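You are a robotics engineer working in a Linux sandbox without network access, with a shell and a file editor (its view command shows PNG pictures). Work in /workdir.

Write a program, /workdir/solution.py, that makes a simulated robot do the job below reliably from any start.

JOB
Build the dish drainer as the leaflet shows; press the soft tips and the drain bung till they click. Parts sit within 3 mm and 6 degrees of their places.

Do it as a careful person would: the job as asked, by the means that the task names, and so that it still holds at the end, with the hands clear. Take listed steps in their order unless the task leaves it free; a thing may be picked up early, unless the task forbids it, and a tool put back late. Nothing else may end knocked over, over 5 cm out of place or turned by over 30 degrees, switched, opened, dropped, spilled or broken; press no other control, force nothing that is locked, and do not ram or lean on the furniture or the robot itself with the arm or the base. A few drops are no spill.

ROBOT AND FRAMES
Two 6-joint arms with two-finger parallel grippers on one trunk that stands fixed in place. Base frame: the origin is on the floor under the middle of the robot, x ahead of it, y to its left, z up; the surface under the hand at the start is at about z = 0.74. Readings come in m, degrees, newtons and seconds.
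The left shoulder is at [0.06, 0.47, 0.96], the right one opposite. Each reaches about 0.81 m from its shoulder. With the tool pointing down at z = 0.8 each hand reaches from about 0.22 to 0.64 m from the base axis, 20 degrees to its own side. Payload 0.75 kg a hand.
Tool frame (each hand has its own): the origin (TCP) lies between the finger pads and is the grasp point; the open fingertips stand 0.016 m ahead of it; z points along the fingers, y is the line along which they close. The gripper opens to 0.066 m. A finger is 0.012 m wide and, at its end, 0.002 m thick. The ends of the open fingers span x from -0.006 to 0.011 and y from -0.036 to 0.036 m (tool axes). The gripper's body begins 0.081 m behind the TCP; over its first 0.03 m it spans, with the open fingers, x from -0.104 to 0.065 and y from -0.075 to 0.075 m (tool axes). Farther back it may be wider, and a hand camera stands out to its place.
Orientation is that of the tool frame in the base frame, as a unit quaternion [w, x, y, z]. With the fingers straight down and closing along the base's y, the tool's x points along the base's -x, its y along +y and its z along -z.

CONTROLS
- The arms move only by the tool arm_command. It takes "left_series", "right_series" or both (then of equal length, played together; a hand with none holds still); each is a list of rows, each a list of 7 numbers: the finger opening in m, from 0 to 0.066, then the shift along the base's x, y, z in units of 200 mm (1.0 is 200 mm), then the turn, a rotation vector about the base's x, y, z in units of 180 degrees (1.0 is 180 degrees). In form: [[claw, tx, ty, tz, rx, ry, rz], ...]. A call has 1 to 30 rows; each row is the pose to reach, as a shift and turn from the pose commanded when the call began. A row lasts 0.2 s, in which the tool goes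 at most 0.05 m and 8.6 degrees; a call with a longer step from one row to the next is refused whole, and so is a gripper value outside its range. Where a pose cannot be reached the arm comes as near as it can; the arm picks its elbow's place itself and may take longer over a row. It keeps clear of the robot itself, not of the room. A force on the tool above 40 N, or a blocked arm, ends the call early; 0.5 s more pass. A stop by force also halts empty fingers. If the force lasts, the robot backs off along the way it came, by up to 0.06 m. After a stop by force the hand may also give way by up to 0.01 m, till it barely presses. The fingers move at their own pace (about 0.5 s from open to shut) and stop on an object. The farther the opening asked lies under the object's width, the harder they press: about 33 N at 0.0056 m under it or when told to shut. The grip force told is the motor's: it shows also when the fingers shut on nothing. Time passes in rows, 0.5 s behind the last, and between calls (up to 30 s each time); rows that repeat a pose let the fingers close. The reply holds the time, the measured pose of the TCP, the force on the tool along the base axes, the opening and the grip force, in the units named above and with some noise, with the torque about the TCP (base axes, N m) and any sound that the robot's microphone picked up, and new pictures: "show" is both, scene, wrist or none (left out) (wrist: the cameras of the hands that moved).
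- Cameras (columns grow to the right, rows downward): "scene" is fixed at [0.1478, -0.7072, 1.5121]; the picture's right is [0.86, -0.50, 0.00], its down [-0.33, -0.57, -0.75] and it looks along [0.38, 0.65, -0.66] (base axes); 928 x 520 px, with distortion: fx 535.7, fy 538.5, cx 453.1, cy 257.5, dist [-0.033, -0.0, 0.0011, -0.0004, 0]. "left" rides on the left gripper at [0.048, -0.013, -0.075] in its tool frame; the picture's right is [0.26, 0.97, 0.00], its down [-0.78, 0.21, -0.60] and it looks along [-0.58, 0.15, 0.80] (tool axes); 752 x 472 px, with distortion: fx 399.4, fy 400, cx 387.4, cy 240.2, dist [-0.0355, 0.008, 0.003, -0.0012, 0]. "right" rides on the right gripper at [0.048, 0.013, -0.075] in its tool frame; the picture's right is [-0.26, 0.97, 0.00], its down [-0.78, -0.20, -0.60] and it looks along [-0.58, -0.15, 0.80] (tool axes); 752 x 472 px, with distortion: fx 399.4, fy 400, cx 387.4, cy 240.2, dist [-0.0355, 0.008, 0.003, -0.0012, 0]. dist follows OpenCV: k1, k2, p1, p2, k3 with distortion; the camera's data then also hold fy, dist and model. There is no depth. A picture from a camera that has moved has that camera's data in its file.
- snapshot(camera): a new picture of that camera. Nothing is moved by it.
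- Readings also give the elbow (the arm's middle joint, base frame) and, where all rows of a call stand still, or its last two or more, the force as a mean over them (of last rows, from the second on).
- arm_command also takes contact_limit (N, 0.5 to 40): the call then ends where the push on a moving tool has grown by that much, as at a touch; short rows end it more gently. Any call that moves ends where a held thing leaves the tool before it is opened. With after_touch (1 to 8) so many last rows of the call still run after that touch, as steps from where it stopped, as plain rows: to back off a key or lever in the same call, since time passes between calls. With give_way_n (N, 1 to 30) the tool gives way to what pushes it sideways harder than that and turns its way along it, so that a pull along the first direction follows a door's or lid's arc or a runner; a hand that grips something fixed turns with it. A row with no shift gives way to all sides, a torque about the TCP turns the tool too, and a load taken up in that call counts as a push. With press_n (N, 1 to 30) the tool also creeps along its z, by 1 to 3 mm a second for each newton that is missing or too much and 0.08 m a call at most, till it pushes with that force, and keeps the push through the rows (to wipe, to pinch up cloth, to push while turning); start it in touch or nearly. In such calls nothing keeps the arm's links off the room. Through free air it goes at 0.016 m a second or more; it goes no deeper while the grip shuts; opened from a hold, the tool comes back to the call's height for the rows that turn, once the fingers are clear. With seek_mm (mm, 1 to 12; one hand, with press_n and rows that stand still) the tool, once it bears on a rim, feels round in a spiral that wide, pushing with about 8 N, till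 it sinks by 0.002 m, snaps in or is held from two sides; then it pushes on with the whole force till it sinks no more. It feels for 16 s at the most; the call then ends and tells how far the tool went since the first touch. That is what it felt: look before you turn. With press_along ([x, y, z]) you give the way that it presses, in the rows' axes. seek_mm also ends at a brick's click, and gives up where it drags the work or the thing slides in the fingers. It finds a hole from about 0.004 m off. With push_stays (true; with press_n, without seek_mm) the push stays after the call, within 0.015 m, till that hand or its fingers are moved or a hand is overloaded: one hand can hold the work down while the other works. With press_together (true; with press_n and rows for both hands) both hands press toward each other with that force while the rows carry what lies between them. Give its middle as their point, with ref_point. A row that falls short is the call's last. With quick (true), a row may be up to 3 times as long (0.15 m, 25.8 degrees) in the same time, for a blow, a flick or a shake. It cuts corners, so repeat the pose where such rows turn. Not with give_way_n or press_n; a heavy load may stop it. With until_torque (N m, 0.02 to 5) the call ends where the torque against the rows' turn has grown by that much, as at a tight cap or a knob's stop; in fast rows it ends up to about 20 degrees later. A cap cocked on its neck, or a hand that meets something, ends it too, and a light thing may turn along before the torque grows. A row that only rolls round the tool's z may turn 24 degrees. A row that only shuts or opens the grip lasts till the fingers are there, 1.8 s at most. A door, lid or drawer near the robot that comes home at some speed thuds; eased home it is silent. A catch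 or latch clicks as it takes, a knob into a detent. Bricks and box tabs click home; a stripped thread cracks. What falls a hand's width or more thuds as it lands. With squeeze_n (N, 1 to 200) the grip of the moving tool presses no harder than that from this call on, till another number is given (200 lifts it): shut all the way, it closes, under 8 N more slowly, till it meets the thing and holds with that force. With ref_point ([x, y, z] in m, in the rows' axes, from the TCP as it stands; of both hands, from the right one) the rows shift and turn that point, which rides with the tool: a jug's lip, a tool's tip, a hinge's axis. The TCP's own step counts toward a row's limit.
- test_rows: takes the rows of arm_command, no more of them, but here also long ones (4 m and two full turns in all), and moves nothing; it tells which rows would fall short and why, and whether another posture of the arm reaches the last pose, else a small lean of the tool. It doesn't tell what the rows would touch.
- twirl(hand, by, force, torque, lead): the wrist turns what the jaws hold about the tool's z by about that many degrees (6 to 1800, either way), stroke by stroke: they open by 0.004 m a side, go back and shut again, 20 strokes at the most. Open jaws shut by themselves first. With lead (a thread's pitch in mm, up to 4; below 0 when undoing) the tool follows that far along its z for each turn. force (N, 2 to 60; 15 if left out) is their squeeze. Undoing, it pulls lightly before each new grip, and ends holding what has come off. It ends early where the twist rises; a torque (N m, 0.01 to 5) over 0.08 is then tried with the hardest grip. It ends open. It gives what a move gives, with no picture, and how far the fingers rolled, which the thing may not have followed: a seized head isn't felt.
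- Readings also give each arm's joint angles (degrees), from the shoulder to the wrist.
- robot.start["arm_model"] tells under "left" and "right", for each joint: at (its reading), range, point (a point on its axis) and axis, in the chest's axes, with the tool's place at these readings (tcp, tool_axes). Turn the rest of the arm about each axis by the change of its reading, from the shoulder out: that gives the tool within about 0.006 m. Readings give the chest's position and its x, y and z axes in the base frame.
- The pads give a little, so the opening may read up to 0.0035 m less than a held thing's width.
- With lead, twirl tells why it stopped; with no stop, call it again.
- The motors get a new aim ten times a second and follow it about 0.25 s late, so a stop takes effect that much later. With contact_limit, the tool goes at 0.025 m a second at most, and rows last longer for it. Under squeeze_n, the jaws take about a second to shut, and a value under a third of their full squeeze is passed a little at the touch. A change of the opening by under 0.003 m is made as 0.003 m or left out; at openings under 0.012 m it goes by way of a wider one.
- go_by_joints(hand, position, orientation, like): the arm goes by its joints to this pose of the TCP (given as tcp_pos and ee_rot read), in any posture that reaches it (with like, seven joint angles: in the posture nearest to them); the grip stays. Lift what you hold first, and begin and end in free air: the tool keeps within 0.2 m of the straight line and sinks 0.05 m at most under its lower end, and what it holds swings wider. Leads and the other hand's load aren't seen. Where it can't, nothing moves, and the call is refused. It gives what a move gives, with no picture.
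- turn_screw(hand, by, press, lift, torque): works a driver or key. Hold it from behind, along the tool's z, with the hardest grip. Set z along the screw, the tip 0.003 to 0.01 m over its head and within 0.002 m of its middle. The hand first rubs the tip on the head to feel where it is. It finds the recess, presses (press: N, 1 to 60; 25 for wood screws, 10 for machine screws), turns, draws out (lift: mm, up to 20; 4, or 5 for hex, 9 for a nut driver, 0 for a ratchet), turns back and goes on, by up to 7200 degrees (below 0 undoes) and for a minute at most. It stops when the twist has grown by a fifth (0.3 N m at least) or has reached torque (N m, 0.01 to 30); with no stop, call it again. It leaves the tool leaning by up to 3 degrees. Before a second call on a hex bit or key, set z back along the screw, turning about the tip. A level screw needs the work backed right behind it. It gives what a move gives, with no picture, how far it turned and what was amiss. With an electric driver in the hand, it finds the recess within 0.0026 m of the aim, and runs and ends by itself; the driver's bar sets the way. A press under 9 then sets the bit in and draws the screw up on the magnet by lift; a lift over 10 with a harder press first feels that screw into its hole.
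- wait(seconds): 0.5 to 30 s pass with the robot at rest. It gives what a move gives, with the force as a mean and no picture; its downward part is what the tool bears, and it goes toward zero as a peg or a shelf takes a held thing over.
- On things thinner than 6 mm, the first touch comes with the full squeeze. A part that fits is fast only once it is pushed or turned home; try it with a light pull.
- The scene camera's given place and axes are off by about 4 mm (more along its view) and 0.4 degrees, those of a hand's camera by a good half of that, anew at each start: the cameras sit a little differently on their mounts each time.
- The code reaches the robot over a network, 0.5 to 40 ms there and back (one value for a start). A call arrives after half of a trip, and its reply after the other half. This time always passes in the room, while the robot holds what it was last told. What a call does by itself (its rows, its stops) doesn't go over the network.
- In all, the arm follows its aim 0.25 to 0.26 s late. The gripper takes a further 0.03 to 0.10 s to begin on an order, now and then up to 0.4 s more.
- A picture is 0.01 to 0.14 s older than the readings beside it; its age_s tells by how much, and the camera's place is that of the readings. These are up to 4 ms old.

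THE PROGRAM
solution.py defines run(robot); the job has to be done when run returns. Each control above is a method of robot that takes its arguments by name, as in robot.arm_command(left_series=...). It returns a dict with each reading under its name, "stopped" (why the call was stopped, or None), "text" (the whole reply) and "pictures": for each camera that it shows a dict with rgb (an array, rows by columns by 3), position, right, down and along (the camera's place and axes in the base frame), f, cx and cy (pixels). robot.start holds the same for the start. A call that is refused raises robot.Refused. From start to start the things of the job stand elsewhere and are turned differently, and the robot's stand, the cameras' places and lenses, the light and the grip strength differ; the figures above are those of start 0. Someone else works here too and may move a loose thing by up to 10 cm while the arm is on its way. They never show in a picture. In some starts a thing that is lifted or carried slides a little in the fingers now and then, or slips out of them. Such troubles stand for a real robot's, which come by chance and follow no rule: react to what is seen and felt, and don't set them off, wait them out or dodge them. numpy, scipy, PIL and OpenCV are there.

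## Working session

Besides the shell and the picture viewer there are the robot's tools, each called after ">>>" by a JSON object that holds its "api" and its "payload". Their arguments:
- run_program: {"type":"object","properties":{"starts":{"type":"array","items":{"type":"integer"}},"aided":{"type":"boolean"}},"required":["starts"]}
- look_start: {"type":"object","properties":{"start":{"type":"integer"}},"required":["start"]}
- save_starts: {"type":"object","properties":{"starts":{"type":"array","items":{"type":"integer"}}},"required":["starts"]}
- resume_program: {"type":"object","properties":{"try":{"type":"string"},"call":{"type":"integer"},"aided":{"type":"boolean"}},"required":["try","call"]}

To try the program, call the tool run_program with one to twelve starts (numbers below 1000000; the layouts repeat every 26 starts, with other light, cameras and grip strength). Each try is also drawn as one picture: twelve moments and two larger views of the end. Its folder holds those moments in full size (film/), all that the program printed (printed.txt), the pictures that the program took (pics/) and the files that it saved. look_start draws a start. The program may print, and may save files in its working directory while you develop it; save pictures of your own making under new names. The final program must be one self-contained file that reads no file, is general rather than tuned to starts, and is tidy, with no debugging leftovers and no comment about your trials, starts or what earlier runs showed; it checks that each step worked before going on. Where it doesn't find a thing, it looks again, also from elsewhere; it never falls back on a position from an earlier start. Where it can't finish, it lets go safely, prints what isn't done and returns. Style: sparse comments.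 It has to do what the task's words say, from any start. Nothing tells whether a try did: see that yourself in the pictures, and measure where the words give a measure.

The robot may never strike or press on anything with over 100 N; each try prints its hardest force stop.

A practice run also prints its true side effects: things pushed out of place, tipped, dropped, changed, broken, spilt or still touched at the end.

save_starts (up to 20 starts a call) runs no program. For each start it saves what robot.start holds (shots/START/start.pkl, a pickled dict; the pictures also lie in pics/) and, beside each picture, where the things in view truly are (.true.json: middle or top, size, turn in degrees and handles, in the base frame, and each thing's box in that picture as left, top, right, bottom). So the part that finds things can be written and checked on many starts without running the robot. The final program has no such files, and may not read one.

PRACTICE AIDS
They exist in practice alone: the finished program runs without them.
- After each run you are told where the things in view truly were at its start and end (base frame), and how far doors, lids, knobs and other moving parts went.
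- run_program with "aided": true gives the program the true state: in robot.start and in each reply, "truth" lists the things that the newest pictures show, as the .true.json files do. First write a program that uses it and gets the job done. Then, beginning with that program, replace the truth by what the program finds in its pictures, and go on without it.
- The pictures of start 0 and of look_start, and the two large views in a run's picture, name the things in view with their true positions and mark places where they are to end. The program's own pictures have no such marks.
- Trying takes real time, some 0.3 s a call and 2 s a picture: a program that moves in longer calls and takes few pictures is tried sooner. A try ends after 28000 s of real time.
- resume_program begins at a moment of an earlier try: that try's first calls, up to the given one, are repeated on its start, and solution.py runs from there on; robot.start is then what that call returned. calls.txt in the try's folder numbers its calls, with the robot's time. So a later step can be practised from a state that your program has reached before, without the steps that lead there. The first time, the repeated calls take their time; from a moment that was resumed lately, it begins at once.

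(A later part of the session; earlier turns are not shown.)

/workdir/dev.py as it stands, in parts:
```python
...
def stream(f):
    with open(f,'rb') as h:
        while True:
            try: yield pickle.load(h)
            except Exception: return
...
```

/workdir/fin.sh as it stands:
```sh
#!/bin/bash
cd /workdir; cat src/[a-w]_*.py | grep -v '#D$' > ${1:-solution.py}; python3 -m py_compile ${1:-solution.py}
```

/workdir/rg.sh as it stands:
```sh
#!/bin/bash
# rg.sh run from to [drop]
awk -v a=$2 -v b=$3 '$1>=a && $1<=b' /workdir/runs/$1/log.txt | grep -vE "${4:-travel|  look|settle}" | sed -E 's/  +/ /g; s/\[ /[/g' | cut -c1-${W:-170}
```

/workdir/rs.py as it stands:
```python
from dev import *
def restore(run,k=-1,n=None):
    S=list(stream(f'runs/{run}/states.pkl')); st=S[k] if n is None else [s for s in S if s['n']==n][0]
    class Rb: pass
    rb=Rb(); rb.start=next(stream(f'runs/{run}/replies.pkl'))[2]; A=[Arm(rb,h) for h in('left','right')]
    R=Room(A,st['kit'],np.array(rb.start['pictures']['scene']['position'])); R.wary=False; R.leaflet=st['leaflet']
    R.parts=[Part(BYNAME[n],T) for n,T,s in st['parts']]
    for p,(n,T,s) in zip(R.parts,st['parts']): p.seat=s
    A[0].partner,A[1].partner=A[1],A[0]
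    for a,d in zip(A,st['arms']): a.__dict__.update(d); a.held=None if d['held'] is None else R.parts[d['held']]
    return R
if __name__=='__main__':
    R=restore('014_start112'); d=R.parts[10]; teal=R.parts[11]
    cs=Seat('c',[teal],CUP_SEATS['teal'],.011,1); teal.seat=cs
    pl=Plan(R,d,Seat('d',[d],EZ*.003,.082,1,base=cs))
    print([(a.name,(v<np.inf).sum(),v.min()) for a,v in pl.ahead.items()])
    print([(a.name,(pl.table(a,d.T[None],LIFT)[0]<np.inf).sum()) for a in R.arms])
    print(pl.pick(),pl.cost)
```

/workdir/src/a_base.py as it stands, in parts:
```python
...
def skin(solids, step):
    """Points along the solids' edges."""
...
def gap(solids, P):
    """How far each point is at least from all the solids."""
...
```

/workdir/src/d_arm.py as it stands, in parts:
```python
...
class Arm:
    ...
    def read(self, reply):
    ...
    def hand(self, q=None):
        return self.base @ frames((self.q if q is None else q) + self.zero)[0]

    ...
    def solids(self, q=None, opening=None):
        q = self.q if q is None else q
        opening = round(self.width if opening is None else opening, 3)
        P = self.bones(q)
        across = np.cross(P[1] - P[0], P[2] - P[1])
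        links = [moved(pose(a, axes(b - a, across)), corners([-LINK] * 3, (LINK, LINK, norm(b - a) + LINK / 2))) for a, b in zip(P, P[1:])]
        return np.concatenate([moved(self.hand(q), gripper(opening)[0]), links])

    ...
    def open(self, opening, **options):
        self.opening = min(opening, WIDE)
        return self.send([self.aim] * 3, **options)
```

>>> {"api": "run_program", "payload": {"starts": [232,233,234,235,236,237,238,239,240,241,242,243]}}

```text
start 232: the program ran to its end; ended at 1411 s after 777 calls; force stops 0; side effects: none; picture: runs/028_start232/film.png
truly, at the start (base frame, m): plate hoop middle [0.518, 0.368, 0.798], turned -90.0 degrees; plate hoop middle [0.518, 0.332, 0.798], turned -90.0 degrees; plate hoop middle [0.518, 0.296, 0.798], turned -90.0 degrees; plate hoop middle [0.518, 0.26, 0.798], turned -90.0 degrees; plate hoop middle [0.518, 0.224, 0.798], turned -90.0 degrees; plate hoop middle [0.518, 0.188, 0.798], turned -90.0 degrees; bamboo peg middle [0.533, -0.202, 0.802], turned 90.0 degrees; bamboo peg middle [0.533, -0.252, 0.802], turned 90.0 degrees; bamboo peg middle [0.533, -0.302, 0.802], turned 90.0 degrees; bamboo peg middle [0.533, -0.352, 0.802], turned 90.0 degrees; white cutlery cup middle [0.669, -0.312, 0.794], turned 138.0 degrees; teal cutlery cup middle [0.598, -0.427, 0.788], turned 9.0 degrees; orange cup divider middle [0.658, 0.293, 0.803], turned -90.0 degrees; soft peg tip middle [0.58, -0.327, 0.762], turned 168.0 degrees; soft peg tip middle [0.462, -0.361, 0.762], turned -40.0 degrees; soft peg tip middle [0.468, -0.214, 0.762], turned 42.0 degrees
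truly, at the end (base frame, m): plate hoop middle [0.507, -0.035, 0.804], turned -90.0 degrees; plate hoop middle [0.507, -0.001, 0.804], turned -90.0 degrees; plate hoop middle [0.507, 0.031, 0.804], turned -90.0 degrees; plate hoop middle [0.506, 0.063, 0.804], turned -90.0 degrees; plate hoop middle [0.506, 0.095, 0.804], turned -90.0 degrees; plate hoop middle [0.506, 0.127, 0.804], turned -90.0 degrees; bamboo peg middle [0.597, 0.071, 0.808], turned -129.0 degrees; bamboo peg middle [0.597, 0.018, 0.808], turned 167.0 degrees; bamboo peg middle [0.596, 0.122, 0.808], turned -75.0 degrees; bamboo peg middle [0.597, -0.034, 0.808], turned -180.0 degrees; white cutlery cup middle [0.582, -0.105, 0.8], turned -180.0 degrees; teal cutlery cup middle [0.512, -0.106, 0.8], turned 89.0 degrees; orange cup divider middle [0.511, -0.106, 0.813], turned 89.0 degrees; soft peg tip middle [0.597, 0.018, 0.855], turned 154.0 degrees; soft peg tip middle [0.596, 0.122, 0.855], turned 84.0 degrees; soft peg tip middle [0.597, 0.071, 0.855], turned 90.0 degrees
Trouble: the teal cup is not where it was
The dish drainer is built.

start 233: the program ran to its end; ended at 1257 s after 689 calls; force stops 0; side effects: none; picture: runs/028_start233/film.png
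truly, at the start (base frame, m): plate hoop middle [0.518, 0.368, 0.798], turned -90.0 degrees; plate hoop middle [0.518, 0.332, 0.798], turned -90.0 degrees; plate hoop middle [0.518, 0.296, 0.798], turned -90.0 degrees; plate hoop middle [0.518, 0.26, 0.798], turned -90.0 degrees; plate hoop middle [0.518, 0.224, 0.798], turned -90.0 degrees; plate hoop middle [0.518, 0.188, 0.798], turned -90.0 degrees; bamboo peg middle [0.533, -0.202, 0.802], turned 90.0 degrees; bamboo peg middle [0.533, -0.252, 0.802], turned 90.0 degrees; bamboo peg middle [0.533, -0.302, 0.802], turned 90.0 degrees; bamboo peg middle [0.533, -0.352, 0.802], turned 90.0 degrees; white cutlery cup middle [0.603, -0.339, 0.794], turned 41.0 degrees; teal cutlery cup middle [0.693, -0.153, 0.794], turned 179.0 degrees; orange cup divider middle [0.658, 0.293, 0.803], turned -90.0 degrees; soft peg tip middle [0.5, -0.316, 0.762], turned 10.0 degrees; soft peg tip middle [0.441, -0.347, 0.762], turned 103.0 degrees; soft peg tip middle [0.428, -0.385, 0.762], turned -91.0 degrees
truly, at the end (base frame, m): plate hoop middle [0.507, -0.033, 0.804], turned -90.0 degrees; plate hoop middle [0.507, -0.001, 0.804], turned -90.0 degrees; plate hoop middle [0.507, 0.031, 0.804], turned -90.0 degrees; plate hoop middle [0.507, 0.063, 0.804], turned -90.0 degrees; plate hoop middle [0.506, 0.095, 0.804], turned -90.0 degrees; plate hoop middle [0.506, 0.127, 0.804], turned -90.0 degrees; bamboo peg middle [0.596, 0.071, 0.808], turned 150.0 degrees; bamboo peg middle [0.597, 0.019, 0.808], turned 166.0 degrees; bamboo peg middle [0.596, 0.123, 0.808], turned -78.0 degrees; bamboo peg middle [0.597, -0.033, 0.808], turned -179.0 degrees; white cutlery cup middle [0.581, -0.105, 0.8], turned 0.0 degrees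; teal cutlery cup middle [0.512, -0.105, 0.8], turned 90.0 degrees; orange cup divider middle [0.512, -0.105, 0.813], turned 89.0 degrees; soft peg tip middle [0.596, 0.123, 0.855], turned 80.0 degrees; soft peg tip middle [0.596, 0.071, 0.855], turned -129.0 degrees; soft peg tip middle [0.597, -0.033, 0.855], turned -21.0 degrees
The dish drainer is built.

start 234: the program ran to its end; ended at 1284 s after 705 calls; force stops 0; side effects: none; picture: runs/028_start234/film.png
truly, at the start (base frame, m): plate hoop middle [0.518, 0.368, 0.798], turned -90.0 degrees; plate hoop middle [0.518, 0.332, 0.798], turned -90.0 degrees; plate hoop middle [0.518, 0.296, 0.798], turned -90.0 degrees; plate hoop middle [0.518, 0.26, 0.798], turned -90.0 degrees; plate hoop middle [0.518, 0.224, 0.798], turned -90.0 degrees; plate hoop middle [0.518, 0.188, 0.798], turned -90.0 degrees; bamboo peg middle [0.533, -0.202, 0.802], turned 90.0 degrees; bamboo peg middle [0.533, -0.252, 0.802], turned 90.0 degrees; bamboo peg middle [0.533, -0.302, 0.802], turned 90.0 degrees; bamboo peg middle [0.533, -0.352, 0.802], turned 90.0 degrees; white cutlery cup middle [0.628, -0.432, 0.788], turned -73.0 degrees; teal cutlery cup middle [0.659, -0.251, 0.794], turned 108.0 degrees; orange cup divider middle [0.658, 0.293, 0.803], turned -90.0 degrees; soft peg tip middle [0.361, -0.362, 0.75], turned -105.0 degrees; soft peg tip middle [0.397, -0.266, 0.75], turned -93.0 degrees; soft peg tip middle [0.48, -0.232, 0.762], turned 151.0 degrees
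truly, at the end (base frame, m): plate hoop middle [0.506, -0.033, 0.804], turned -90.0 degrees; plate hoop middle [0.505, 0.0, 0.804], turned -89.0 degrees; plate hoop middle [0.505, 0.032, 0.804], turned -90.0 degrees; plate hoop middle [0.505, 0.064, 0.804], turned -90.0 degrees; plate hoop middle [0.505, 0.095, 0.804], turned -90.0 degrees; plate hoop middle [0.505, 0.128, 0.804], turned -90.0 degrees; bamboo peg middle [0.595, 0.071, 0.808], turned -120.0 degrees; bamboo peg middle [0.596, 0.019, 0.808], turned 164.0 degrees; bamboo peg middle [0.595, 0.123, 0.808], turned -67.0 degrees; bamboo peg middle [0.596, -0.033, 0.808], turned -179.0 degrees; white cutlery cup middle [0.581, -0.105, 0.8], turned -89.0 degrees; teal cutlery cup middle [0.511, -0.105, 0.8], turned 89.0 degrees; orange cup divider middle [0.511, -0.105, 0.813], turned 88.0 degrees; soft peg tip middle [0.596, 0.019, 0.855], turned -48.0 degrees; soft peg tip middle [0.595, 0.123, 0.855], turned 30.0 degrees; soft peg tip middle [0.595, 0.071, 0.855], turned -151.0 degrees
The dish drainer is built.

start 235: the program ran to its end; ended at 1419 s after 750 calls; force stops 0; side effects: none; picture: runs/028_start235/film.png
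truly, at the start (base frame, m): plate hoop middle [0.518, 0.368, 0.798], turned -90.0 degrees; plate hoop middle [0.518, 0.332, 0.798], turned -90.0 degrees; plate hoop middle [0.518, 0.296, 0.798], turned -90.0 degrees; plate hoop middle [0.518, 0.26, 0.798], turned -90.0 degrees; plate hoop middle [0.518, 0.224, 0.798], turned -90.0 degrees; plate hoop middle [0.518, 0.188, 0.798], turned -90.0 degrees; bamboo peg middle [0.533, -0.202, 0.802], turned 90.0 degrees; bamboo peg middle [0.533, -0.252, 0.802], turned 90.0 degrees; bamboo peg middle [0.533, -0.302, 0.802], turned 90.0 degrees; bamboo peg middle [0.533, -0.352, 0.802], turned 90.0 degrees; white cutlery cup middle [0.602, -0.207, 0.794], turned 165.0 degrees; teal cutlery cup middle [0.723, -0.378, 0.794], turned 86.0 degrees; orange cup divider middle [0.658, 0.293, 0.803], turned -90.0 degrees; soft peg tip middle [0.376, -0.312, 0.751], turned -54.0 degrees; soft peg tip middle [0.485, -0.204, 0.762], turned -37.0 degrees; soft peg tip middle [0.497, -0.395, 0.762], turned 104.0 degrees
truly, at the end (base frame, m): plate hoop middle [0.506, -0.033, 0.804], turned -90.0 degrees; plate hoop middle [0.506, -0.001, 0.804], turned -90.0 degrees; plate hoop middle [0.506, 0.032, 0.804], turned -90.0 degrees; plate hoop middle [0.506, 0.063, 0.804], turned -90.0 degrees; plate hoop middle [0.506, 0.096, 0.804], turned -90.0 degrees; plate hoop middle [0.505, 0.128, 0.804], turned -90.0 degrees; bamboo peg middle [0.596, 0.071, 0.808], turned 169.0 degrees; bamboo peg middle [0.596, 0.019, 0.808], turned 166.0 degrees; bamboo peg middle [0.595, 0.123, 0.808], turned -83.0 degrees; bamboo peg middle [0.596, -0.033, 0.808], turned 59.0 degrees; white cutlery cup middle [0.58, -0.105, 0.8], turned -89.0 degrees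; teal cutlery cup middle [0.511, -0.106, 0.8], turned 89.0 degrees; orange cup divider middle [0.512, -0.105, 0.813], turned 89.0 degrees; soft peg tip middle [0.595, 0.123, 0.855], turned 121.0 degrees; soft peg tip middle [0.596, 0.019, 0.855], turned -75.0 degrees; soft peg tip middle [0.596, -0.033, 0.855], turned 44.0 degrees
The dish drainer is built.

start 236: the program ran to its end; ended at 1372 s after 769 calls; force stops 0; side effects: none; picture: runs/028_start236/film.png
truly, at the start (base frame, m): plate hoop middle [0.518, 0.368, 0.798], turned -90.0 degrees; plate hoop middle [0.518, 0.332, 0.798], turned -90.0 degrees; plate hoop middle [0.518, 0.296, 0.798], turned -90.0 degrees; plate hoop middle [0.518, 0.26, 0.798], turned -90.0 degrees; plate hoop middle [0.518, 0.224, 0.798], turned -90.0 degrees; plate hoop middle [0.518, 0.188, 0.798], turned -90.0 degrees; bamboo peg middle [0.533, -0.202, 0.802], turned 90.0 degrees; bamboo peg middle [0.533, -0.252, 0.802], turned 90.0 degrees; bamboo peg middle [0.533, -0.302, 0.802], turned 90.0 degrees; bamboo peg middle [0.533, -0.352, 0.802], turned 90.0 degrees; white cutlery cup middle [0.599, -0.213, 0.794], turned 127.0 degrees; teal cutlery cup middle [0.711, -0.349, 0.794], turned 149.0 degrees; orange cup divider middle [0.658, 0.293, 0.803], turned -90.0 degrees; soft peg tip middle [0.492, -0.238, 0.762], turned -104.0 degrees; soft peg tip middle [0.396, -0.254, 0.75], turned -18.0 degrees; soft peg tip middle [0.397, -0.167, 0.75], turned -115.0 degrees
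truly, at the end (base frame, m): plate hoop middle [0.507, -0.033, 0.804], turned -90.0 degrees; plate hoop middle [0.507, 0.0, 0.804], turned -90.0 degrees; plate hoop middle [0.506, 0.032, 0.804], turned -90.0 degrees; plate hoop middle [0.507, 0.064, 0.804], turned -90.0 degrees; plate hoop middle [0.507, 0.096, 0.804], turned -90.0 degrees; plate hoop middle [0.506, 0.128, 0.804], turned -90.0 degrees; bamboo peg middle [0.597, 0.071, 0.808], turned 133.0 degrees; bamboo peg middle [0.597, 0.019, 0.808], turned 167.0 degrees; bamboo peg middle [0.596, 0.123, 0.808], turned -74.0 degrees; bamboo peg middle [0.597, -0.033, 0.808], turned 59.0 degrees; white cutlery cup middle [0.581, -0.106, 0.8], turned 90.0 degrees; teal cutlery cup middle [0.512, -0.105, 0.8], turned 89.0 degrees; orange cup divider middle [0.512, -0.105, 0.813], turned 89.0 degrees; soft peg tip middle [0.597, -0.033, 0.855], turned -72.0 degrees; soft peg tip middle [0.597, 0.019, 0.855], turned 13.0 degrees; soft peg tip middle [0.596, 0.123, 0.855], turned -15.0 degrees
Trouble: the fingers missed the bung
The dish drainer is built.

start 237: the program ran to its end; ended at 1369 s after 747 calls; force stops 0; side effects: none; picture: runs/028_start237/film.png
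truly, at the start (base frame, m): plate hoop middle [0.518, 0.368, 0.798], turned -90.0 degrees; plate hoop middle [0.518, 0.332, 0.798], turned -90.0 degrees; plate hoop middle [0.518, 0.296, 0.798], turned -90.0 degrees; plate hoop middle [0.518, 0.26, 0.798], turned -90.0 degrees; plate hoop middle [0.518, 0.224, 0.798], turned -90.0 degrees; plate hoop middle [0.518, 0.188, 0.798], turned -90.0 degrees; bamboo peg middle [0.533, -0.202, 0.802], turned 90.0 degrees; bamboo peg middle [0.533, -0.252, 0.802], turned 90.0 degrees; bamboo peg middle [0.533, -0.302, 0.802], turned 90.0 degrees; bamboo peg middle [0.533, -0.352, 0.802], turned 90.0 degrees; white cutlery cup middle [0.719, -0.273, 0.794], turned 73.0 degrees; teal cutlery cup middle [0.71, -0.355, 0.794], turned -142.0 degrees; orange cup divider middle [0.658, 0.293, 0.803], turned -90.0 degrees; soft peg tip middle [0.588, -0.382, 0.762], turned 25.0 degrees; soft peg tip middle [0.396, 0.0, 0.75], turned -25.0 degrees; soft peg tip middle [0.502, -0.216, 0.762], turned 87.0 degrees
truly, at the end (base frame, m): plate hoop middle [0.506, -0.032, 0.804], turned -90.0 degrees; plate hoop middle [0.506, 0.0, 0.804], turned -90.0 degrees; plate hoop middle [0.507, 0.032, 0.804], turned -90.0 degrees; plate hoop middle [0.506, 0.064, 0.804], turned -90.0 degrees; plate hoop middle [0.506, 0.096, 0.804], turned -90.0 degrees; plate hoop middle [0.506, 0.13, 0.804], turned -90.0 degrees; bamboo peg middle [0.596, 0.071, 0.808], turned 151.0 degrees; bamboo peg middle [0.596, 0.019, 0.808], turned 165.0 degrees; bamboo peg middle [0.597, 0.123, 0.808], turned -78.0 degrees; bamboo peg middle [0.596, -0.033, 0.808], turned 59.0 degrees; white cutlery cup middle [0.581, -0.104, 0.8], turned -180.0 degrees;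 teal cutlery cup middle [0.51, -0.105, 0.8], turned 91.0 degrees; orange cup divider middle [0.51, -0.104, 0.813], turned 91.0 degrees; soft peg tip middle [0.596, -0.033, 0.855], turned 6.0 degrees; soft peg tip middle [0.596, 0.071, 0.855], turned 18.0 degrees; soft peg tip middle [0.596, 0.019, 0.855], turned 47.0 degrees
The dish drainer is built.

start 238: the program ran to its end; ended at 1248 s after 675 calls; force stops 0; side effects: none; picture: runs/028_start238/film.png
truly, at the start (base frame, m): plate hoop middle [0.518, 0.368, 0.798], turned -90.0 degrees; plate hoop middle [0.518, 0.332, 0.798], turned -90.0 degrees; plate hoop middle [0.518, 0.296, 0.798], turned -90.0 degrees; plate hoop middle [0.518, 0.26, 0.798], turned -90.0 degrees; plate hoop middle [0.518, 0.224, 0.798], turned -90.0 degrees; plate hoop middle [0.518, 0.188, 0.798], turned -90.0 degrees; bamboo peg middle [0.533, -0.202, 0.802], turned 90.0 degrees; bamboo peg middle [0.533, -0.252, 0.802], turned 90.0 degrees; bamboo peg middle [0.533, -0.302, 0.802], turned 90.0 degrees; bamboo peg middle [0.533, -0.352, 0.802], turned 90.0 degrees; white cutlery cup middle [0.763, -0.246, 0.782], turned 11.0 degrees; teal cutlery cup middle [0.695, -0.369, 0.794], turned 103.0 degrees; orange cup divider middle [0.658, 0.293, 0.803], turned -90.0 degrees; soft peg tip middle [0.413, -0.278, 0.762], turned 3.0 degrees; soft peg tip middle [0.386, -0.32, 0.749], turned 70.0 degrees; soft peg tip middle [0.394, -0.211, 0.75], turned -50.0 degrees
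truly, at the end (base frame, m): plate hoop middle [0.506, -0.031, 0.804], turned -90.0 degrees; plate hoop middle [0.507, 0.001, 0.804], turned -90.0 degrees; plate hoop middle [0.506, 0.032, 0.804], turned -90.0 degrees; plate hoop middle [0.506, 0.064, 0.804], turned -90.0 degrees; plate hoop middle [0.506, 0.096, 0.804], turned -90.0 degrees; plate hoop middle [0.506, 0.128, 0.804], turned -90.0 degrees; bamboo peg middle [0.596, 0.071, 0.808], turned 153.0 degrees; bamboo peg middle [0.597, 0.019, 0.808], turned 166.0 degrees; bamboo peg middle [0.596, 0.123, 0.808], turned -17.0 degrees; bamboo peg middle [0.596, -0.032, 0.808], turned 158.0 degrees; white cutlery cup middle [0.58, -0.104, 0.8], turned 90.0 degrees; teal cutlery cup middle [0.51, -0.105, 0.8], turned 89.0 degrees; orange cup divider middle [0.511, -0.105, 0.813], turned 88.0 degrees; soft peg tip middle [0.596, -0.032, 0.855], turned 75.0 degrees; soft peg tip middle [0.596, 0.123, 0.855], turned -135.0 degrees; soft peg tip middle [0.596, 0.071, 0.855], turned 87.0 degrees
The dish drainer is built.

start 239: the program ran to its end; ended at 1292 s after 739 calls; force stops 0; side effects: none; picture: runs/028_start239/film.png
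truly, at the start (base frame, m): plate hoop middle [0.518, 0.368, 0.798], turned -90.0 degrees; plate hoop middle [0.518, 0.332, 0.798], turned -90.0 degrees; plate hoop middle [0.518, 0.296, 0.798], turned -90.0 degrees; plate hoop middle [0.518, 0.26, 0.798], turned -90.0 degrees; plate hoop middle [0.518, 0.224, 0.798], turned -90.0 degrees; plate hoop middle [0.518, 0.188, 0.798], turned -90.0 degrees; bamboo peg middle [0.533, -0.202, 0.802], turned 90.0 degrees; bamboo peg middle [0.533, -0.252, 0.802], turned 90.0 degrees; bamboo peg middle [0.533, -0.302, 0.802], turned 90.0 degrees; bamboo peg middle [0.533, -0.352, 0.802], turned 90.0 degrees; white cutlery cup middle [0.652, -0.196, 0.794], turned -84.0 degrees; teal cutlery cup middle [0.686, -0.286, 0.794], turned 146.0 degrees; orange cup divider middle [0.658, 0.293, 0.803], turned -90.0 degrees; soft peg tip middle [0.582, -0.244, 0.762], turned -151.0 degrees; soft peg tip middle [0.446, -0.454, 0.749], turned 39.0 degrees; soft peg tip middle [0.382, -0.136, 0.75], turned 104.0 degrees
truly, at the end (base frame, m): plate hoop middle [0.506, -0.032, 0.804], turned -90.0 degrees; plate hoop middle [0.506, 0.0, 0.804], turned -90.0 degrees; plate hoop middle [0.506, 0.033, 0.804], turned -90.0 degrees; plate hoop middle [0.506, 0.064, 0.804], turned -90.0 degrees; plate hoop middle [0.506, 0.096, 0.804], turned -90.0 degrees; plate hoop middle [0.506, 0.128, 0.804], turned -90.0 degrees; bamboo peg middle [0.596, 0.071, 0.808], turned -178.0 degrees; bamboo peg middle [0.597, 0.019, 0.808], turned 165.0 degrees; bamboo peg middle [0.596, 0.123, 0.808], turned -91.0 degrees; bamboo peg middle [0.596, -0.033, 0.808], turned 59.0 degrees; white cutlery cup middle [0.581, -0.104, 0.8], turned 0.0 degrees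; teal cutlery cup middle [0.51, -0.105, 0.8], turned 90.0 degrees; orange cup divider middle [0.51, -0.105, 0.813], turned 89.0 degrees; soft peg tip middle [0.597, 0.019, 0.855], turned -178.0 degrees; soft peg tip middle [0.596, -0.033, 0.855], turned 60.0 degrees; soft peg tip middle [0.596, 0.071, 0.855], turned -123.0 degrees
Trouble: the tip is not where it was
The dish drainer is built.

start 240: the program ran to its end; ended at 1447 s after 786 calls; force stops 0; side effects: none; picture: runs/028_start240/film.png
truly, at the start (base frame, m): plate hoop middle [0.518, 0.418, 0.798], turned -90.0 degrees; plate hoop middle [0.518, 0.382, 0.798], turned -90.0 degrees; plate hoop middle [0.518, 0.346, 0.798], turned -90.0 degrees; plate hoop middle [0.518, 0.31, 0.798], turned -90.0 degrees; plate hoop middle [0.518, 0.274, 0.798], turned -90.0 degrees; plate hoop middle [0.518, 0.238, 0.798], turned -90.0 degrees; bamboo peg middle [0.533, -0.152, 0.802], turned 90.0 degrees; bamboo peg middle [0.533, -0.202, 0.802], turned 90.0 degrees; bamboo peg middle [0.533, -0.252, 0.802], turned 90.0 degrees; bamboo peg middle [0.533, -0.302, 0.802], turned 90.0 degrees; white cutlery cup middle [0.665, -0.152, 0.794], turned -143.0 degrees; teal cutlery cup middle [0.725, -0.236, 0.794], turned 166.0 degrees; orange cup divider middle [0.658, 0.343, 0.803], turned -90.0 degrees; soft peg tip middle [0.477, -0.28, 0.762], turned -180.0 degrees; soft peg tip middle [0.571, -0.3, 0.762], turned 172.0 degrees; soft peg tip middle [0.446, -0.187, 0.762], turned -21.0 degrees
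truly, at the end (base frame, m): plate hoop middle [0.506, 0.018, 0.804], turned -90.0 degrees; plate hoop middle [0.506, 0.048, 0.804], turned -90.0 degrees; plate hoop middle [0.506, 0.082, 0.804], turned -90.0 degrees; plate hoop middle [0.506, 0.114, 0.804], turned -90.0 degrees; plate hoop middle [0.506, 0.146, 0.804], turned -90.0 degrees; plate hoop middle [0.507, 0.178, 0.804], turned -90.0 degrees; bamboo peg middle [0.596, 0.121, 0.808], turned -121.0 degrees; bamboo peg middle [0.596, 0.069, 0.808], turned 167.0 degrees; bamboo peg middle [0.596, 0.173, 0.808], turned -74.0 degrees; bamboo peg middle [0.597, 0.017, 0.808], turned -171.0 degrees; white cutlery cup middle [0.581, -0.054, 0.8], turned -180.0 degrees; teal cutlery cup middle [0.51, -0.054, 0.8], turned 90.0 degrees; orange cup divider middle [0.509, -0.054, 0.813], turned -91.0 degrees; soft peg tip middle [0.596, 0.121, 0.855], turned -121.0 degrees; soft peg tip middle [0.597, 0.017, 0.855], turned 123.0 degrees; soft peg tip middle [0.596, 0.069, 0.855], turned 28.0 degrees
The dish drainer is built.

start 241: the program ran to its end; ended at 1373 s after 731 calls; force stops 0; side effects: none; picture: runs/028_start241/film.png
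truly, at the start (base frame, m): plate hoop middle [0.518, 0.368, 0.798], turned -90.0 degrees; plate hoop middle [0.518, 0.332, 0.798], turned -90.0 degrees; plate hoop middle [0.518, 0.296, 0.798], turned -90.0 degrees; plate hoop middle [0.518, 0.26, 0.798], turned -90.0 degrees; plate hoop middle [0.518, 0.224, 0.798], turned -90.0 degrees; plate hoop middle [0.518, 0.188, 0.798], turned -90.0 degrees; bamboo peg middle [0.533, -0.202, 0.802], turned 90.0 degrees; bamboo peg middle [0.533, -0.252, 0.802], turned 90.0 degrees; bamboo peg middle [0.533, -0.302, 0.802], turned 90.0 degrees; bamboo peg middle [0.533, -0.352, 0.802], turned 90.0 degrees; white cutlery cup middle [0.691, -0.075, 0.794], turned -47.0 degrees; teal cutlery cup middle [0.752, -0.338, 0.79], turned 58.0 degrees; orange cup divider middle [0.658, 0.293, 0.803], turned -90.0 degrees; soft peg tip middle [0.571, -0.355, 0.762], turned -128.0 degrees; soft peg tip middle [0.578, -0.455, 0.75], turned 18.0 degrees; soft peg tip middle [0.409, -0.253, 0.762], turned -132.0 degrees
truly, at the end (base frame, m): plate hoop middle [0.506, -0.032, 0.804], turned -90.0 degrees; plate hoop middle [0.506, 0.002, 0.804], turned -90.0 degrees; plate hoop middle [0.506, 0.033, 0.804], turned -90.0 degrees; plate hoop middle [0.507, 0.065, 0.804], turned -90.0 degrees; plate hoop middle [0.507, 0.097, 0.804], turned -90.0 degrees; plate hoop middle [0.506, 0.128, 0.804], turned -90.0 degrees; bamboo peg middle [0.597, 0.072, 0.808], turned 133.0 degrees; bamboo peg middle [0.596, 0.02, 0.808], turned 166.0 degrees; bamboo peg middle [0.596, 0.123, 0.808], turned -15.0 degrees; bamboo peg middle [0.596, -0.032, 0.808], turned 59.0 degrees; white cutlery cup middle [0.581, -0.104, 0.8], turned -1.0 degrees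; teal cutlery cup middle [0.511, -0.104, 0.8], turned 88.0 degrees; orange cup divider middle [0.511, -0.104, 0.813], turned 88.0 degrees; soft peg tip middle [0.597, 0.072, 0.855], turned -178.0 degrees; soft peg tip middle [0.596, 0.02, 0.855], turned -122.0 degrees; soft peg tip middle [0.596, -0.032, 0.855], turned -74.0 degrees
Trouble: the bung is not where it was
Trouble: the teal cup is not where it was
The dish drainer is built.

start 242: the program ran to its end; ended at 1295 s after 702 calls; force stops 0; side effects: none; picture: runs/028_start242/film.png
truly, at the start (base frame, m): plate hoop middle [0.518, 0.368, 0.798], turned -90.0 degrees; plate hoop middle [0.518, 0.332, 0.798], turned -90.0 degrees; plate hoop middle [0.518, 0.296, 0.798], turned -90.0 degrees; plate hoop middle [0.518, 0.26, 0.798], turned -90.0 degrees; plate hoop middle [0.518, 0.224, 0.798], turned -90.0 degrees; plate hoop middle [0.518, 0.188, 0.798], turned -90.0 degrees; bamboo peg middle [0.533, -0.202, 0.802], turned 90.0 degrees; bamboo peg middle [0.533, -0.252, 0.802], turned 90.0 degrees; bamboo peg middle [0.533, -0.302, 0.802], turned 90.0 degrees; bamboo peg middle [0.533, -0.352, 0.802], turned 90.0 degrees; white cutlery cup middle [0.656, -0.196, 0.794], turned -175.0 degrees; teal cutlery cup middle [0.665, -0.384, 0.794], turned -113.0 degrees; orange cup divider middle [0.658, 0.293, 0.803], turned -90.0 degrees; soft peg tip middle [0.565, -0.318, 0.762], turned -9.0 degrees; soft peg tip middle [0.561, -0.385, 0.762], turned 84.0 degrees; soft peg tip middle [0.574, -0.264, 0.762], turned -36.0 degrees
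truly, at the end (base frame, m): plate hoop middle [0.506, -0.032, 0.804], turned -90.0 degrees; plate hoop middle [0.506, 0.0, 0.804], turned -90.0 degrees; plate hoop middle [0.506, 0.032, 0.804], turned -90.0 degrees; plate hoop middle [0.506, 0.064, 0.804], turned -90.0 degrees; plate hoop middle [0.506, 0.096, 0.804], turned -90.0 degrees; plate hoop middle [0.506, 0.128, 0.804], turned -90.0 degrees; bamboo peg middle [0.596, 0.071, 0.808], turned 151.0 degrees; bamboo peg middle [0.596, 0.019, 0.808], turned 165.0 degrees; bamboo peg middle [0.596, 0.123, 0.808], turned -75.0 degrees; bamboo peg middle [0.596, -0.033, 0.808], turned -179.0 degrees; white cutlery cup middle [0.58, -0.105, 0.8], turned -180.0 degrees; teal cutlery cup middle [0.51, -0.105, 0.8], turned -91.0 degrees; orange cup divider middle [0.511, -0.105, 0.813], turned 88.0 degrees; soft peg tip middle [0.596, -0.033, 0.855], turned 91.0 degrees; soft peg tip middle [0.596, 0.071, 0.855], turned 58.0 degrees; soft peg tip middle [0.596, 0.019, 0.855], turned 41.0 degrees
Trouble: the tip is not where it was
The dish drainer is built.

start 243: the program ran to its end; ended at 1293 s after 734 calls; force stops 0; side effects: none; picture: runs/028_start243/film.png
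truly, at the start (base frame, m): plate hoop middle [0.518, 0.368, 0.798], turned -90.0 degrees; plate hoop middle [0.518, 0.332, 0.798], turned -90.0 degrees; plate hoop middle [0.518, 0.296, 0.798], turned -90.0 degrees; plate hoop middle [0.518, 0.26, 0.798], turned -90.0 degrees; plate hoop middle [0.518, 0.224, 0.798], turned -90.0 degrees; plate hoop middle [0.518, 0.188, 0.798], turned -90.0 degrees; bamboo peg middle [0.533, -0.202, 0.802], turned 90.0 degrees; bamboo peg middle [0.533, -0.252, 0.802], turned 90.0 degrees; bamboo peg middle [0.533, -0.302, 0.802], turned 90.0 degrees; bamboo peg middle [0.533, -0.352, 0.802], turned 90.0 degrees; white cutlery cup middle [0.63, -0.319, 0.794], turned 76.0 degrees; teal cutlery cup middle [0.608, -0.43, 0.782], turned -17.0 degrees; orange cup divider middle [0.658, 0.293, 0.803], turned -90.0 degrees; soft peg tip middle [0.398, -0.123, 0.75], turned 132.0 degrees; soft peg tip middle [0.397, -0.237, 0.75], turned 3.0 degrees; soft peg tip middle [0.569, -0.308, 0.762], turned 127.0 degrees
truly, at the end (base frame, m): plate hoop middle [0.507, -0.035, 0.804], turned -90.0 degrees; plate hoop middle [0.507, -0.001, 0.804], turned -90.0 degrees; plate hoop middle [0.507, 0.031, 0.804], turned -90.0 degrees; plate hoop middle [0.507, 0.064, 0.804], turned -90.0 degrees; plate hoop middle [0.507, 0.096, 0.804], turned -90.0 degrees; plate hoop middle [0.506, 0.127, 0.804], turned -90.0 degrees; bamboo peg middle [0.597, 0.071, 0.808], turned 151.0 degrees; bamboo peg middle [0.597, 0.019, 0.808], turned 167.0 degrees; bamboo peg middle [0.596, 0.122, 0.808], turned -16.0 degrees; bamboo peg middle [0.597, -0.033, 0.808], turned 58.0 degrees; white cutlery cup middle [0.581, -0.106, 0.8], turned 90.0 degrees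; teal cutlery cup middle [0.511, -0.106, 0.8], turned -91.0 degrees; orange cup divider middle [0.511, -0.105, 0.813], turned 89.0 degrees; soft peg tip middle [0.597, 0.019, 0.855], turned 75.0 degrees; soft peg tip middle [0.597, 0.071, 0.855], turned 47.0 degrees; soft peg tip middle [0.597, -0.033, 0.855], turned -154.0 degrees
The dish drainer is built.
```

```bash
cd /workdir; python sm.py 028 | cut -c1-260; cat > t.py <<'E'
from dev import *
from rs import restore
for d in sorted(glob.glob('runs/028_start*')):
    run=d[5:]
    R=list(stream(f'/workdir/runs/{run}/replies.pkl'))
    job=restore(run,k=-1); l,r=job.arms; l.held=r.held=None
    log=open(d+'/log.txt').read().split('\n'); heads=[(int(x.split()[0]),x.split('=====')[1]) for x in log if '=====' in x]
    out=[]
    for n in range(1,len(R)):
        if 'left_tcp_pos' not in R[n][2]: continue
        for a in job.arms: a.read(R[n][2])
        if norm(l.hand()[:3,3]-r.hand()[:3,3])>.45: continue
        A,B=l.solids(),r.solids()
        g=min(gap(B,skin(A,.012)).min(),gap(A,skin(B,.012)).min())
        if g<.016:
            h=[x for k,x in heads if k<=n]; out.append((n,round(g*1e3),h[-1].strip() if h else ''))
    G={}
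    for n,g,h in out: G.setdefault(h,[]).append((n,g))
    arr=np.array([[float(v) for v in x.split('arrived')[1].split()] for x in log if 'arrived' in x])
    print(run,{h:min(v,key=lambda x:x[1]) for h,v in G.items()},'reach',sum('out of reach' in x[2].get('text','') for x in R),'snaps',sum('snap' in str(x[2].get('heard')) for x in R),'heard',set(str(x[2].get('heard')) for x in R),'arr',arr.max(0),flush=True)
E
python t.py
```

```text
start232  Bf_s P>s Ps P>s Ps T! T?s Ts T_s Ts Hs Hs Hs Hs Hs Hs Wss Cs D>s 1411s [] 
start233  Bs Ps Ps P>s Ps Ts Ts T_s Ts Hs Hs Hs Hs Hs Hs Ws Cf_s D>s 1257s [] 
start234  Bf_s P>s Ps P>s Ps Ts Ts T_s Ts Hs Hs Hs Hs Hs Hs Ws Cs D>s 1284s [] 
start235  Bf_s Ps Ps P>s Ps T_s Ts T_s Ts Hs Hs Hs Hs Hs Hs Ws Cs D>s 1419s [] 
start236  B! B?f_s Ps Pss P>s Ps Ts Ts T_s Ts Hs Hs Hs Hs Hs Hs Ws Cs D>s 1372s [] 
start237  B_s Ps Ps P>s Ps T_s Ts T_s Ts Hs Hs Hs Hs Hs Hs Ws C_s D>s 1369s [] 
start238  B?_s Ps Ps P>s Ps T_s Ts T_s Ts Hs Hs Hs Hs Hs Hs Ws Cs D>s 1248s [] 
start239  Bf__s Ps Ps P>s Ps Ts T! T?s T_s Ts Hs Hs Hs Hs Hs Hs Ws Cs D>s 1292s [] 
start240  B_s P>s Pss P>s Ps T_s Ts T_s Ts Hs Hs Hs Hs Hs Hs Ws Cf_s Ds 1447s [] 
start241  B_! B?s Ps Ps P>s Ps Ts Ts T_s Ts Hs Hs Hs Hs Hs Hs Ws Cf! Cf_s D>s 1373s [] 
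start242  Bs Ps Ps P>s Ps Ts T! T?s T_s Ts Hs Hs Hs Hs Hs Hs Ws Cs D>s 1295s [] 
start243  Bf_s Ps Ps P>s Ps Ts T_s T_s Ts Hs Hs Hs Hs Hs Hs Ws Cs D>>s 1293s [] 
028_start232 {'peg 2': (107, 6), 'peg 1': (190, 8), 'the divider': (741, 16)} reach 0 snaps 5 heard {'None', 'snap'} arr [7.38 0.92]
028_start233 {'peg 1': (134, 14)} reach 0 snaps 5 heard {'None', 'snap'} arr [6.02 0.67]
028_start234 {'peg 2': (93, 10), 'peg 1': (176, 10)} reach 0 snaps 5 heard {'None', 'snap'} arr [6.09 0.9 ]
028_start235 {'peg 1': (165, 10)} reach 0 snaps 5 heard {'None', 'snap'} arr [4.36 0.63]
028_start236 {'peg 1': (175, 8)} reach 0 snaps 5 heard {'None', 'snap'} arr [6.64 0.92]
028_start237 {'peg 1': (146, 12)} reach 0 snaps 5 heard {'None', 'snap'} arr [5.65 0.88]
028_start238 {'peg 1': (151, 11)} reach 0 snaps 5 heard {'None', 'snap'} arr [4.89 0.75]
028_start239 {'peg 1': (171, 7)} reach 0 snaps 5 heard {'None', 'snap'} arr [6.13 0.77]
028_start240 {'peg 2': (91, 11), 'peg 1': (175, 9)} reach 0 snaps 5 heard {'None', 'snap'} arr [9.   1.21]
028_start241 {'peg 1': (160, 14)} reach 0 snaps 5 heard {'None', 'snap'} arr [7.41 1.2 ]
028_start242 {'peg 1': (133, 8)} reach 0 snaps 5 heard {'None', 'snap'} arr [5.73 0.81]
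028_start243 {'peg 1': (145, 13)} reach 0 snaps 5 heard {'None', 'snap'} arr [6.99 1.1 ]
```

```bash
cd /workdir; n=$(grep -m1 "TROUBLE" runs/028_start236/log.txt | cut -d' ' -f1); W=170 ./rg.sh 028_start236 $((n-20)) $((n+25)) 'travel|  look|arrived'
```

```text
23 68| spot teal cup examine [194.3 -353.8 44. ] 2 (array([183.58, -354.67, 52.88]), array([0.04, 0.04, 1. ]), '0.65 121')
23 68| found teal cup (array([183.58, -354.67, 52.88]), array([0.04, 0.04, 1. ]))
23 68| spot tip examine [-104.16 -311.44 21.6 ] 3 (array([-106.02, -312.44, 22.71]), array([-0.06, 0.01, 1. ]), '1.00 43')
23 68| found tip (array([-106.02, -312.44, 22.71]), array([-0.06, 0.01, 1. ]))
23 68| spot tip examine [-131.16 -257.44 9.6 ] 3 (array([-132. , -256.75, 9.96]), array([0.02, 0.01, 1. ]), '1.00 50')
23 68| found tip (array([-132. , -256.75, 9.96]), array([0.02, 0.01, 1. ]))
23 68| spot tip examine [-131.16 -170.44 9.6 ] 3 (array([-130.84, -169.92, 9.79]), array([0.03, 0. , 1. ]), '0.89 41')
23 68| found tip (array([-130.84, -169.92, 9.79]), array([0.03, 0. , 1. ]))
23 68| spot tip examine [-35.16 -239.44 21.6 ] 3 (array([-36.46, -240.41, 22.29]), array([-0.03, -0.03, 1. ]), '1.00 40')
23 68| found tip (array([-36.46, -240.41, 22.29]), array([-0.03, -0.03, 1. ]))
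23 68| spot bung examine [97.37 380.92 21.6 ] 3 (array([95.73, 383.11, 21.24]), array([0.87, -0.5 , 0. ]), '0.91 58')
23 68| found bung (array([95.73, 383.11, 21.24]), array([0.87, -0.5 , 0. ]))
23 68| spot white cup examine [64.3 -208.8 44. ] 2 (array([71.75, -215.91, 53.44]), array([0.01, -0. , 1. ]), '0.79 91')
23 68| found white cup (array([71.75, -215.91, 53.44]), array([0.01, -0. , 1. ]))
23 68| ===== the drain bung
25 80| inspect bung [95.75 383.15 22.38] [0.87 -0.49 0.01] share 0.90 rival 0.56 1
25 80| PICK bung left 7.7 [-9.29 62.45 41.96 2.07 77.66 20.1 ] [-1. 0. -0.] [-10.5 0. 20.25]
27 88| confirm bung share 0.90 support 42 [0.57 0.32 -0.31 0.06 0.15 0.06]
28 89| settle [0.36 -0.05 -0.01]
29 91| settle [-1.11 0.21 -3.62]
30 92| settle [-0.91 0.02 -0.63]
32 96| grasp bung left width 0.3 [0.1 0.08 1.99 0.11 0.05 -0.27]
35 100| TROUBLE the fingers missed the bung
37 102| ===== the drain bung
40 112| inspect bung [105.31 388.49 20.68] [1. -0. 0.01] share 0.06 rival 0.03 1
43 126| spot bung examine [94.37 332.92 21.6 ] 2 (array([91.64, 330.03, 21.62]), array([0.48, 0.88, 0.02]), '0.99 36')
43 126| found bung (array([91.64, 330.03, 21.62]), array([0.48, 0.88, 0.02]))
45 136| inspect bung [91.8 330.01 21.86] [0.48 0.88 -0. ] share 0.89 rival 0.49 1
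45 136| FETCH bung left 3.7 [-13.11 53.53 60.08 -1.12 58.88 11.09] [-0.1 1. 0.01] [-13.32 -0.69 15.17] 0.028
47 144| confirm bung share 0.87 support 40 [-0.07 0.16 0.02 -0.31 0.1 -0.18]
48 145| settle [-1.05 0.3 1.78]
49 147| settle [-0.6 -0.18 0.2 ]
51 150| grasp bung left width 24.5 [0.48 -0.69 -0.18 -0.11 0.08 0.05]
55 160| settle [-0.33 -0.24 3.44]
58 165| lay bung left [1.62 -0.84 1.37 -0.23 -0.14 -0.19]
```

```bash
cd /workdir; ./fin.sh; cp solution.py old/final_run029.py; cp -r src old/src_run029; wc -l solution.py; grep -nE "#D|note\(|trace\(|record\(|open\(['\"]|pickle|truth|UNITS|Rec\b" solution.py; grep -n "#" solution.py; awk 'length>150' solution.py | wc -l; python - <<'E'
import ast,builtins,re
s=open('/workdir/solution.py').read(); t=ast.parse(s)
names=[n.name for n in ast.walk(t) if isinstance(n,(ast.FunctionDef,ast.ClassDef))]
tops=[x.id for n in t.body if isinstance(n,ast.Assign) for g in n.targets for x in ast.walk(g) if isinstance(x,ast.Name)]
imports=[(a.asname or a.name) for n in t.body if isinstance(n,(ast.Import,ast.ImportFrom)) for a in n.names]
print('unused:',[n for n in set(names+tops+imports) if len(re.findall(r'\b'+n+r'\b',s))<2])
g={}; exec(compile(s,'solution.py','exec'),g)
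stored={n.id for n in ast.walk(t) if isinstance(n,ast.Name) and isinstance(n.ctx,ast.Store)}|{a.arg for n in ast.walk(t) if isinstance(n,ast.arguments) for a in n.args+n.kwonlyargs+[x for x in (n.vararg,n.kwarg) if x]}|set(names)|{n.name for n in ast.walk(t) if isinstance(n,ast.ExceptHandler)}
print('undefined:',{n.id for n in ast.walk(t) if isinstance(n,ast.Name) and n.id not in stored and n.id not in g and not hasattr(builtins,n.id)})
E
sed -n 1,22p solution.py; tail -16 solution.py
```

```text
2396 solution.py
1718:        doubt = pic.f[0] * np.sqrt(np.trace(cov[3:, 3:]) / 3 + np.trace(cov[:3, :3]) / 3 / .25 ** 2)
22:# ---------------------------------------------------------------- geometry (poses are 4 x 4 matrices)
144:# Things take up room as balls (x, y, z, radius) or as convex solids with eight corners.
210:# ---------------------------------------------------------------- pictures and edge fitting
214:BLEED = np.array([0, 0, 0, .5, .3, 0, 0])  # pixels by which a pale ground eats into a strong colour
311:# An edge set has one row for each point: place (3), tangent (3), outward (3), layer, sign, weight, length.
312:# The sign is +1 where the layer grows outward, -1 where it falls and 0 where it may do either.
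483:# ---------------------------------------------------------------- the tray and its board
603:# ---------------------------------------------------------------- arms
830:                for arm in (self, self.partner) if reply['stopped'] else (self,):  # later rows count from where the arm is
919:# ---------------------------------------------------------------- shapes of the parts
920:# Each part's frame has its origin in the middle of the end that goes down and its z pointing up as built.
1248:# ---------------------------------------------------------------- keeping clear of things
1351:# ---------------------------------------------------------------- choosing grasps
1556:# ---------------------------------------------------------------- looking
1901:# ---------------------------------------------------------------- taking and putting
2131:# ---------------------------------------------------------------- the job
3
unused: ['run']
undefined: set()
"""Builds the dish drainer. Places are in the kit's frame: the origin lies on the table under the tray's middle."""
import contextlib
import copy
import functools
import re

import cv2
import numpy as np
from numpy.linalg import norm
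from scipy.sparse.csgraph import dijkstra
from scipy.spatial import cKDTree
from scipy.spatial.transform import Rotation

MM, DEG = 1e-3, np.pi / 180
EX, EY, EZ = np.eye(3)


class Trouble(Exception):
    """A step did not work out."""


# ---------------------------------------------------------------- geometry (poses are 4 x 4 matrices)
        for arm in self.arms:
            if arm.held:
                self.attempt(self.release, arm)
            self.attempt(self.travel, arm, arm.park)


def run(robot):
    try:
        job = Job(robot)
    except (Trouble, robot.Refused) as trouble:
        print('Nothing is built:', trouble)
        return
    job.attempt(job.work)
    job.finish()
    undone = [seat.name for seat in job.seats if not seat.part]
    print('Not done: ' + ', '.join(undone) if undone else 'The dish drainer is built.')
```

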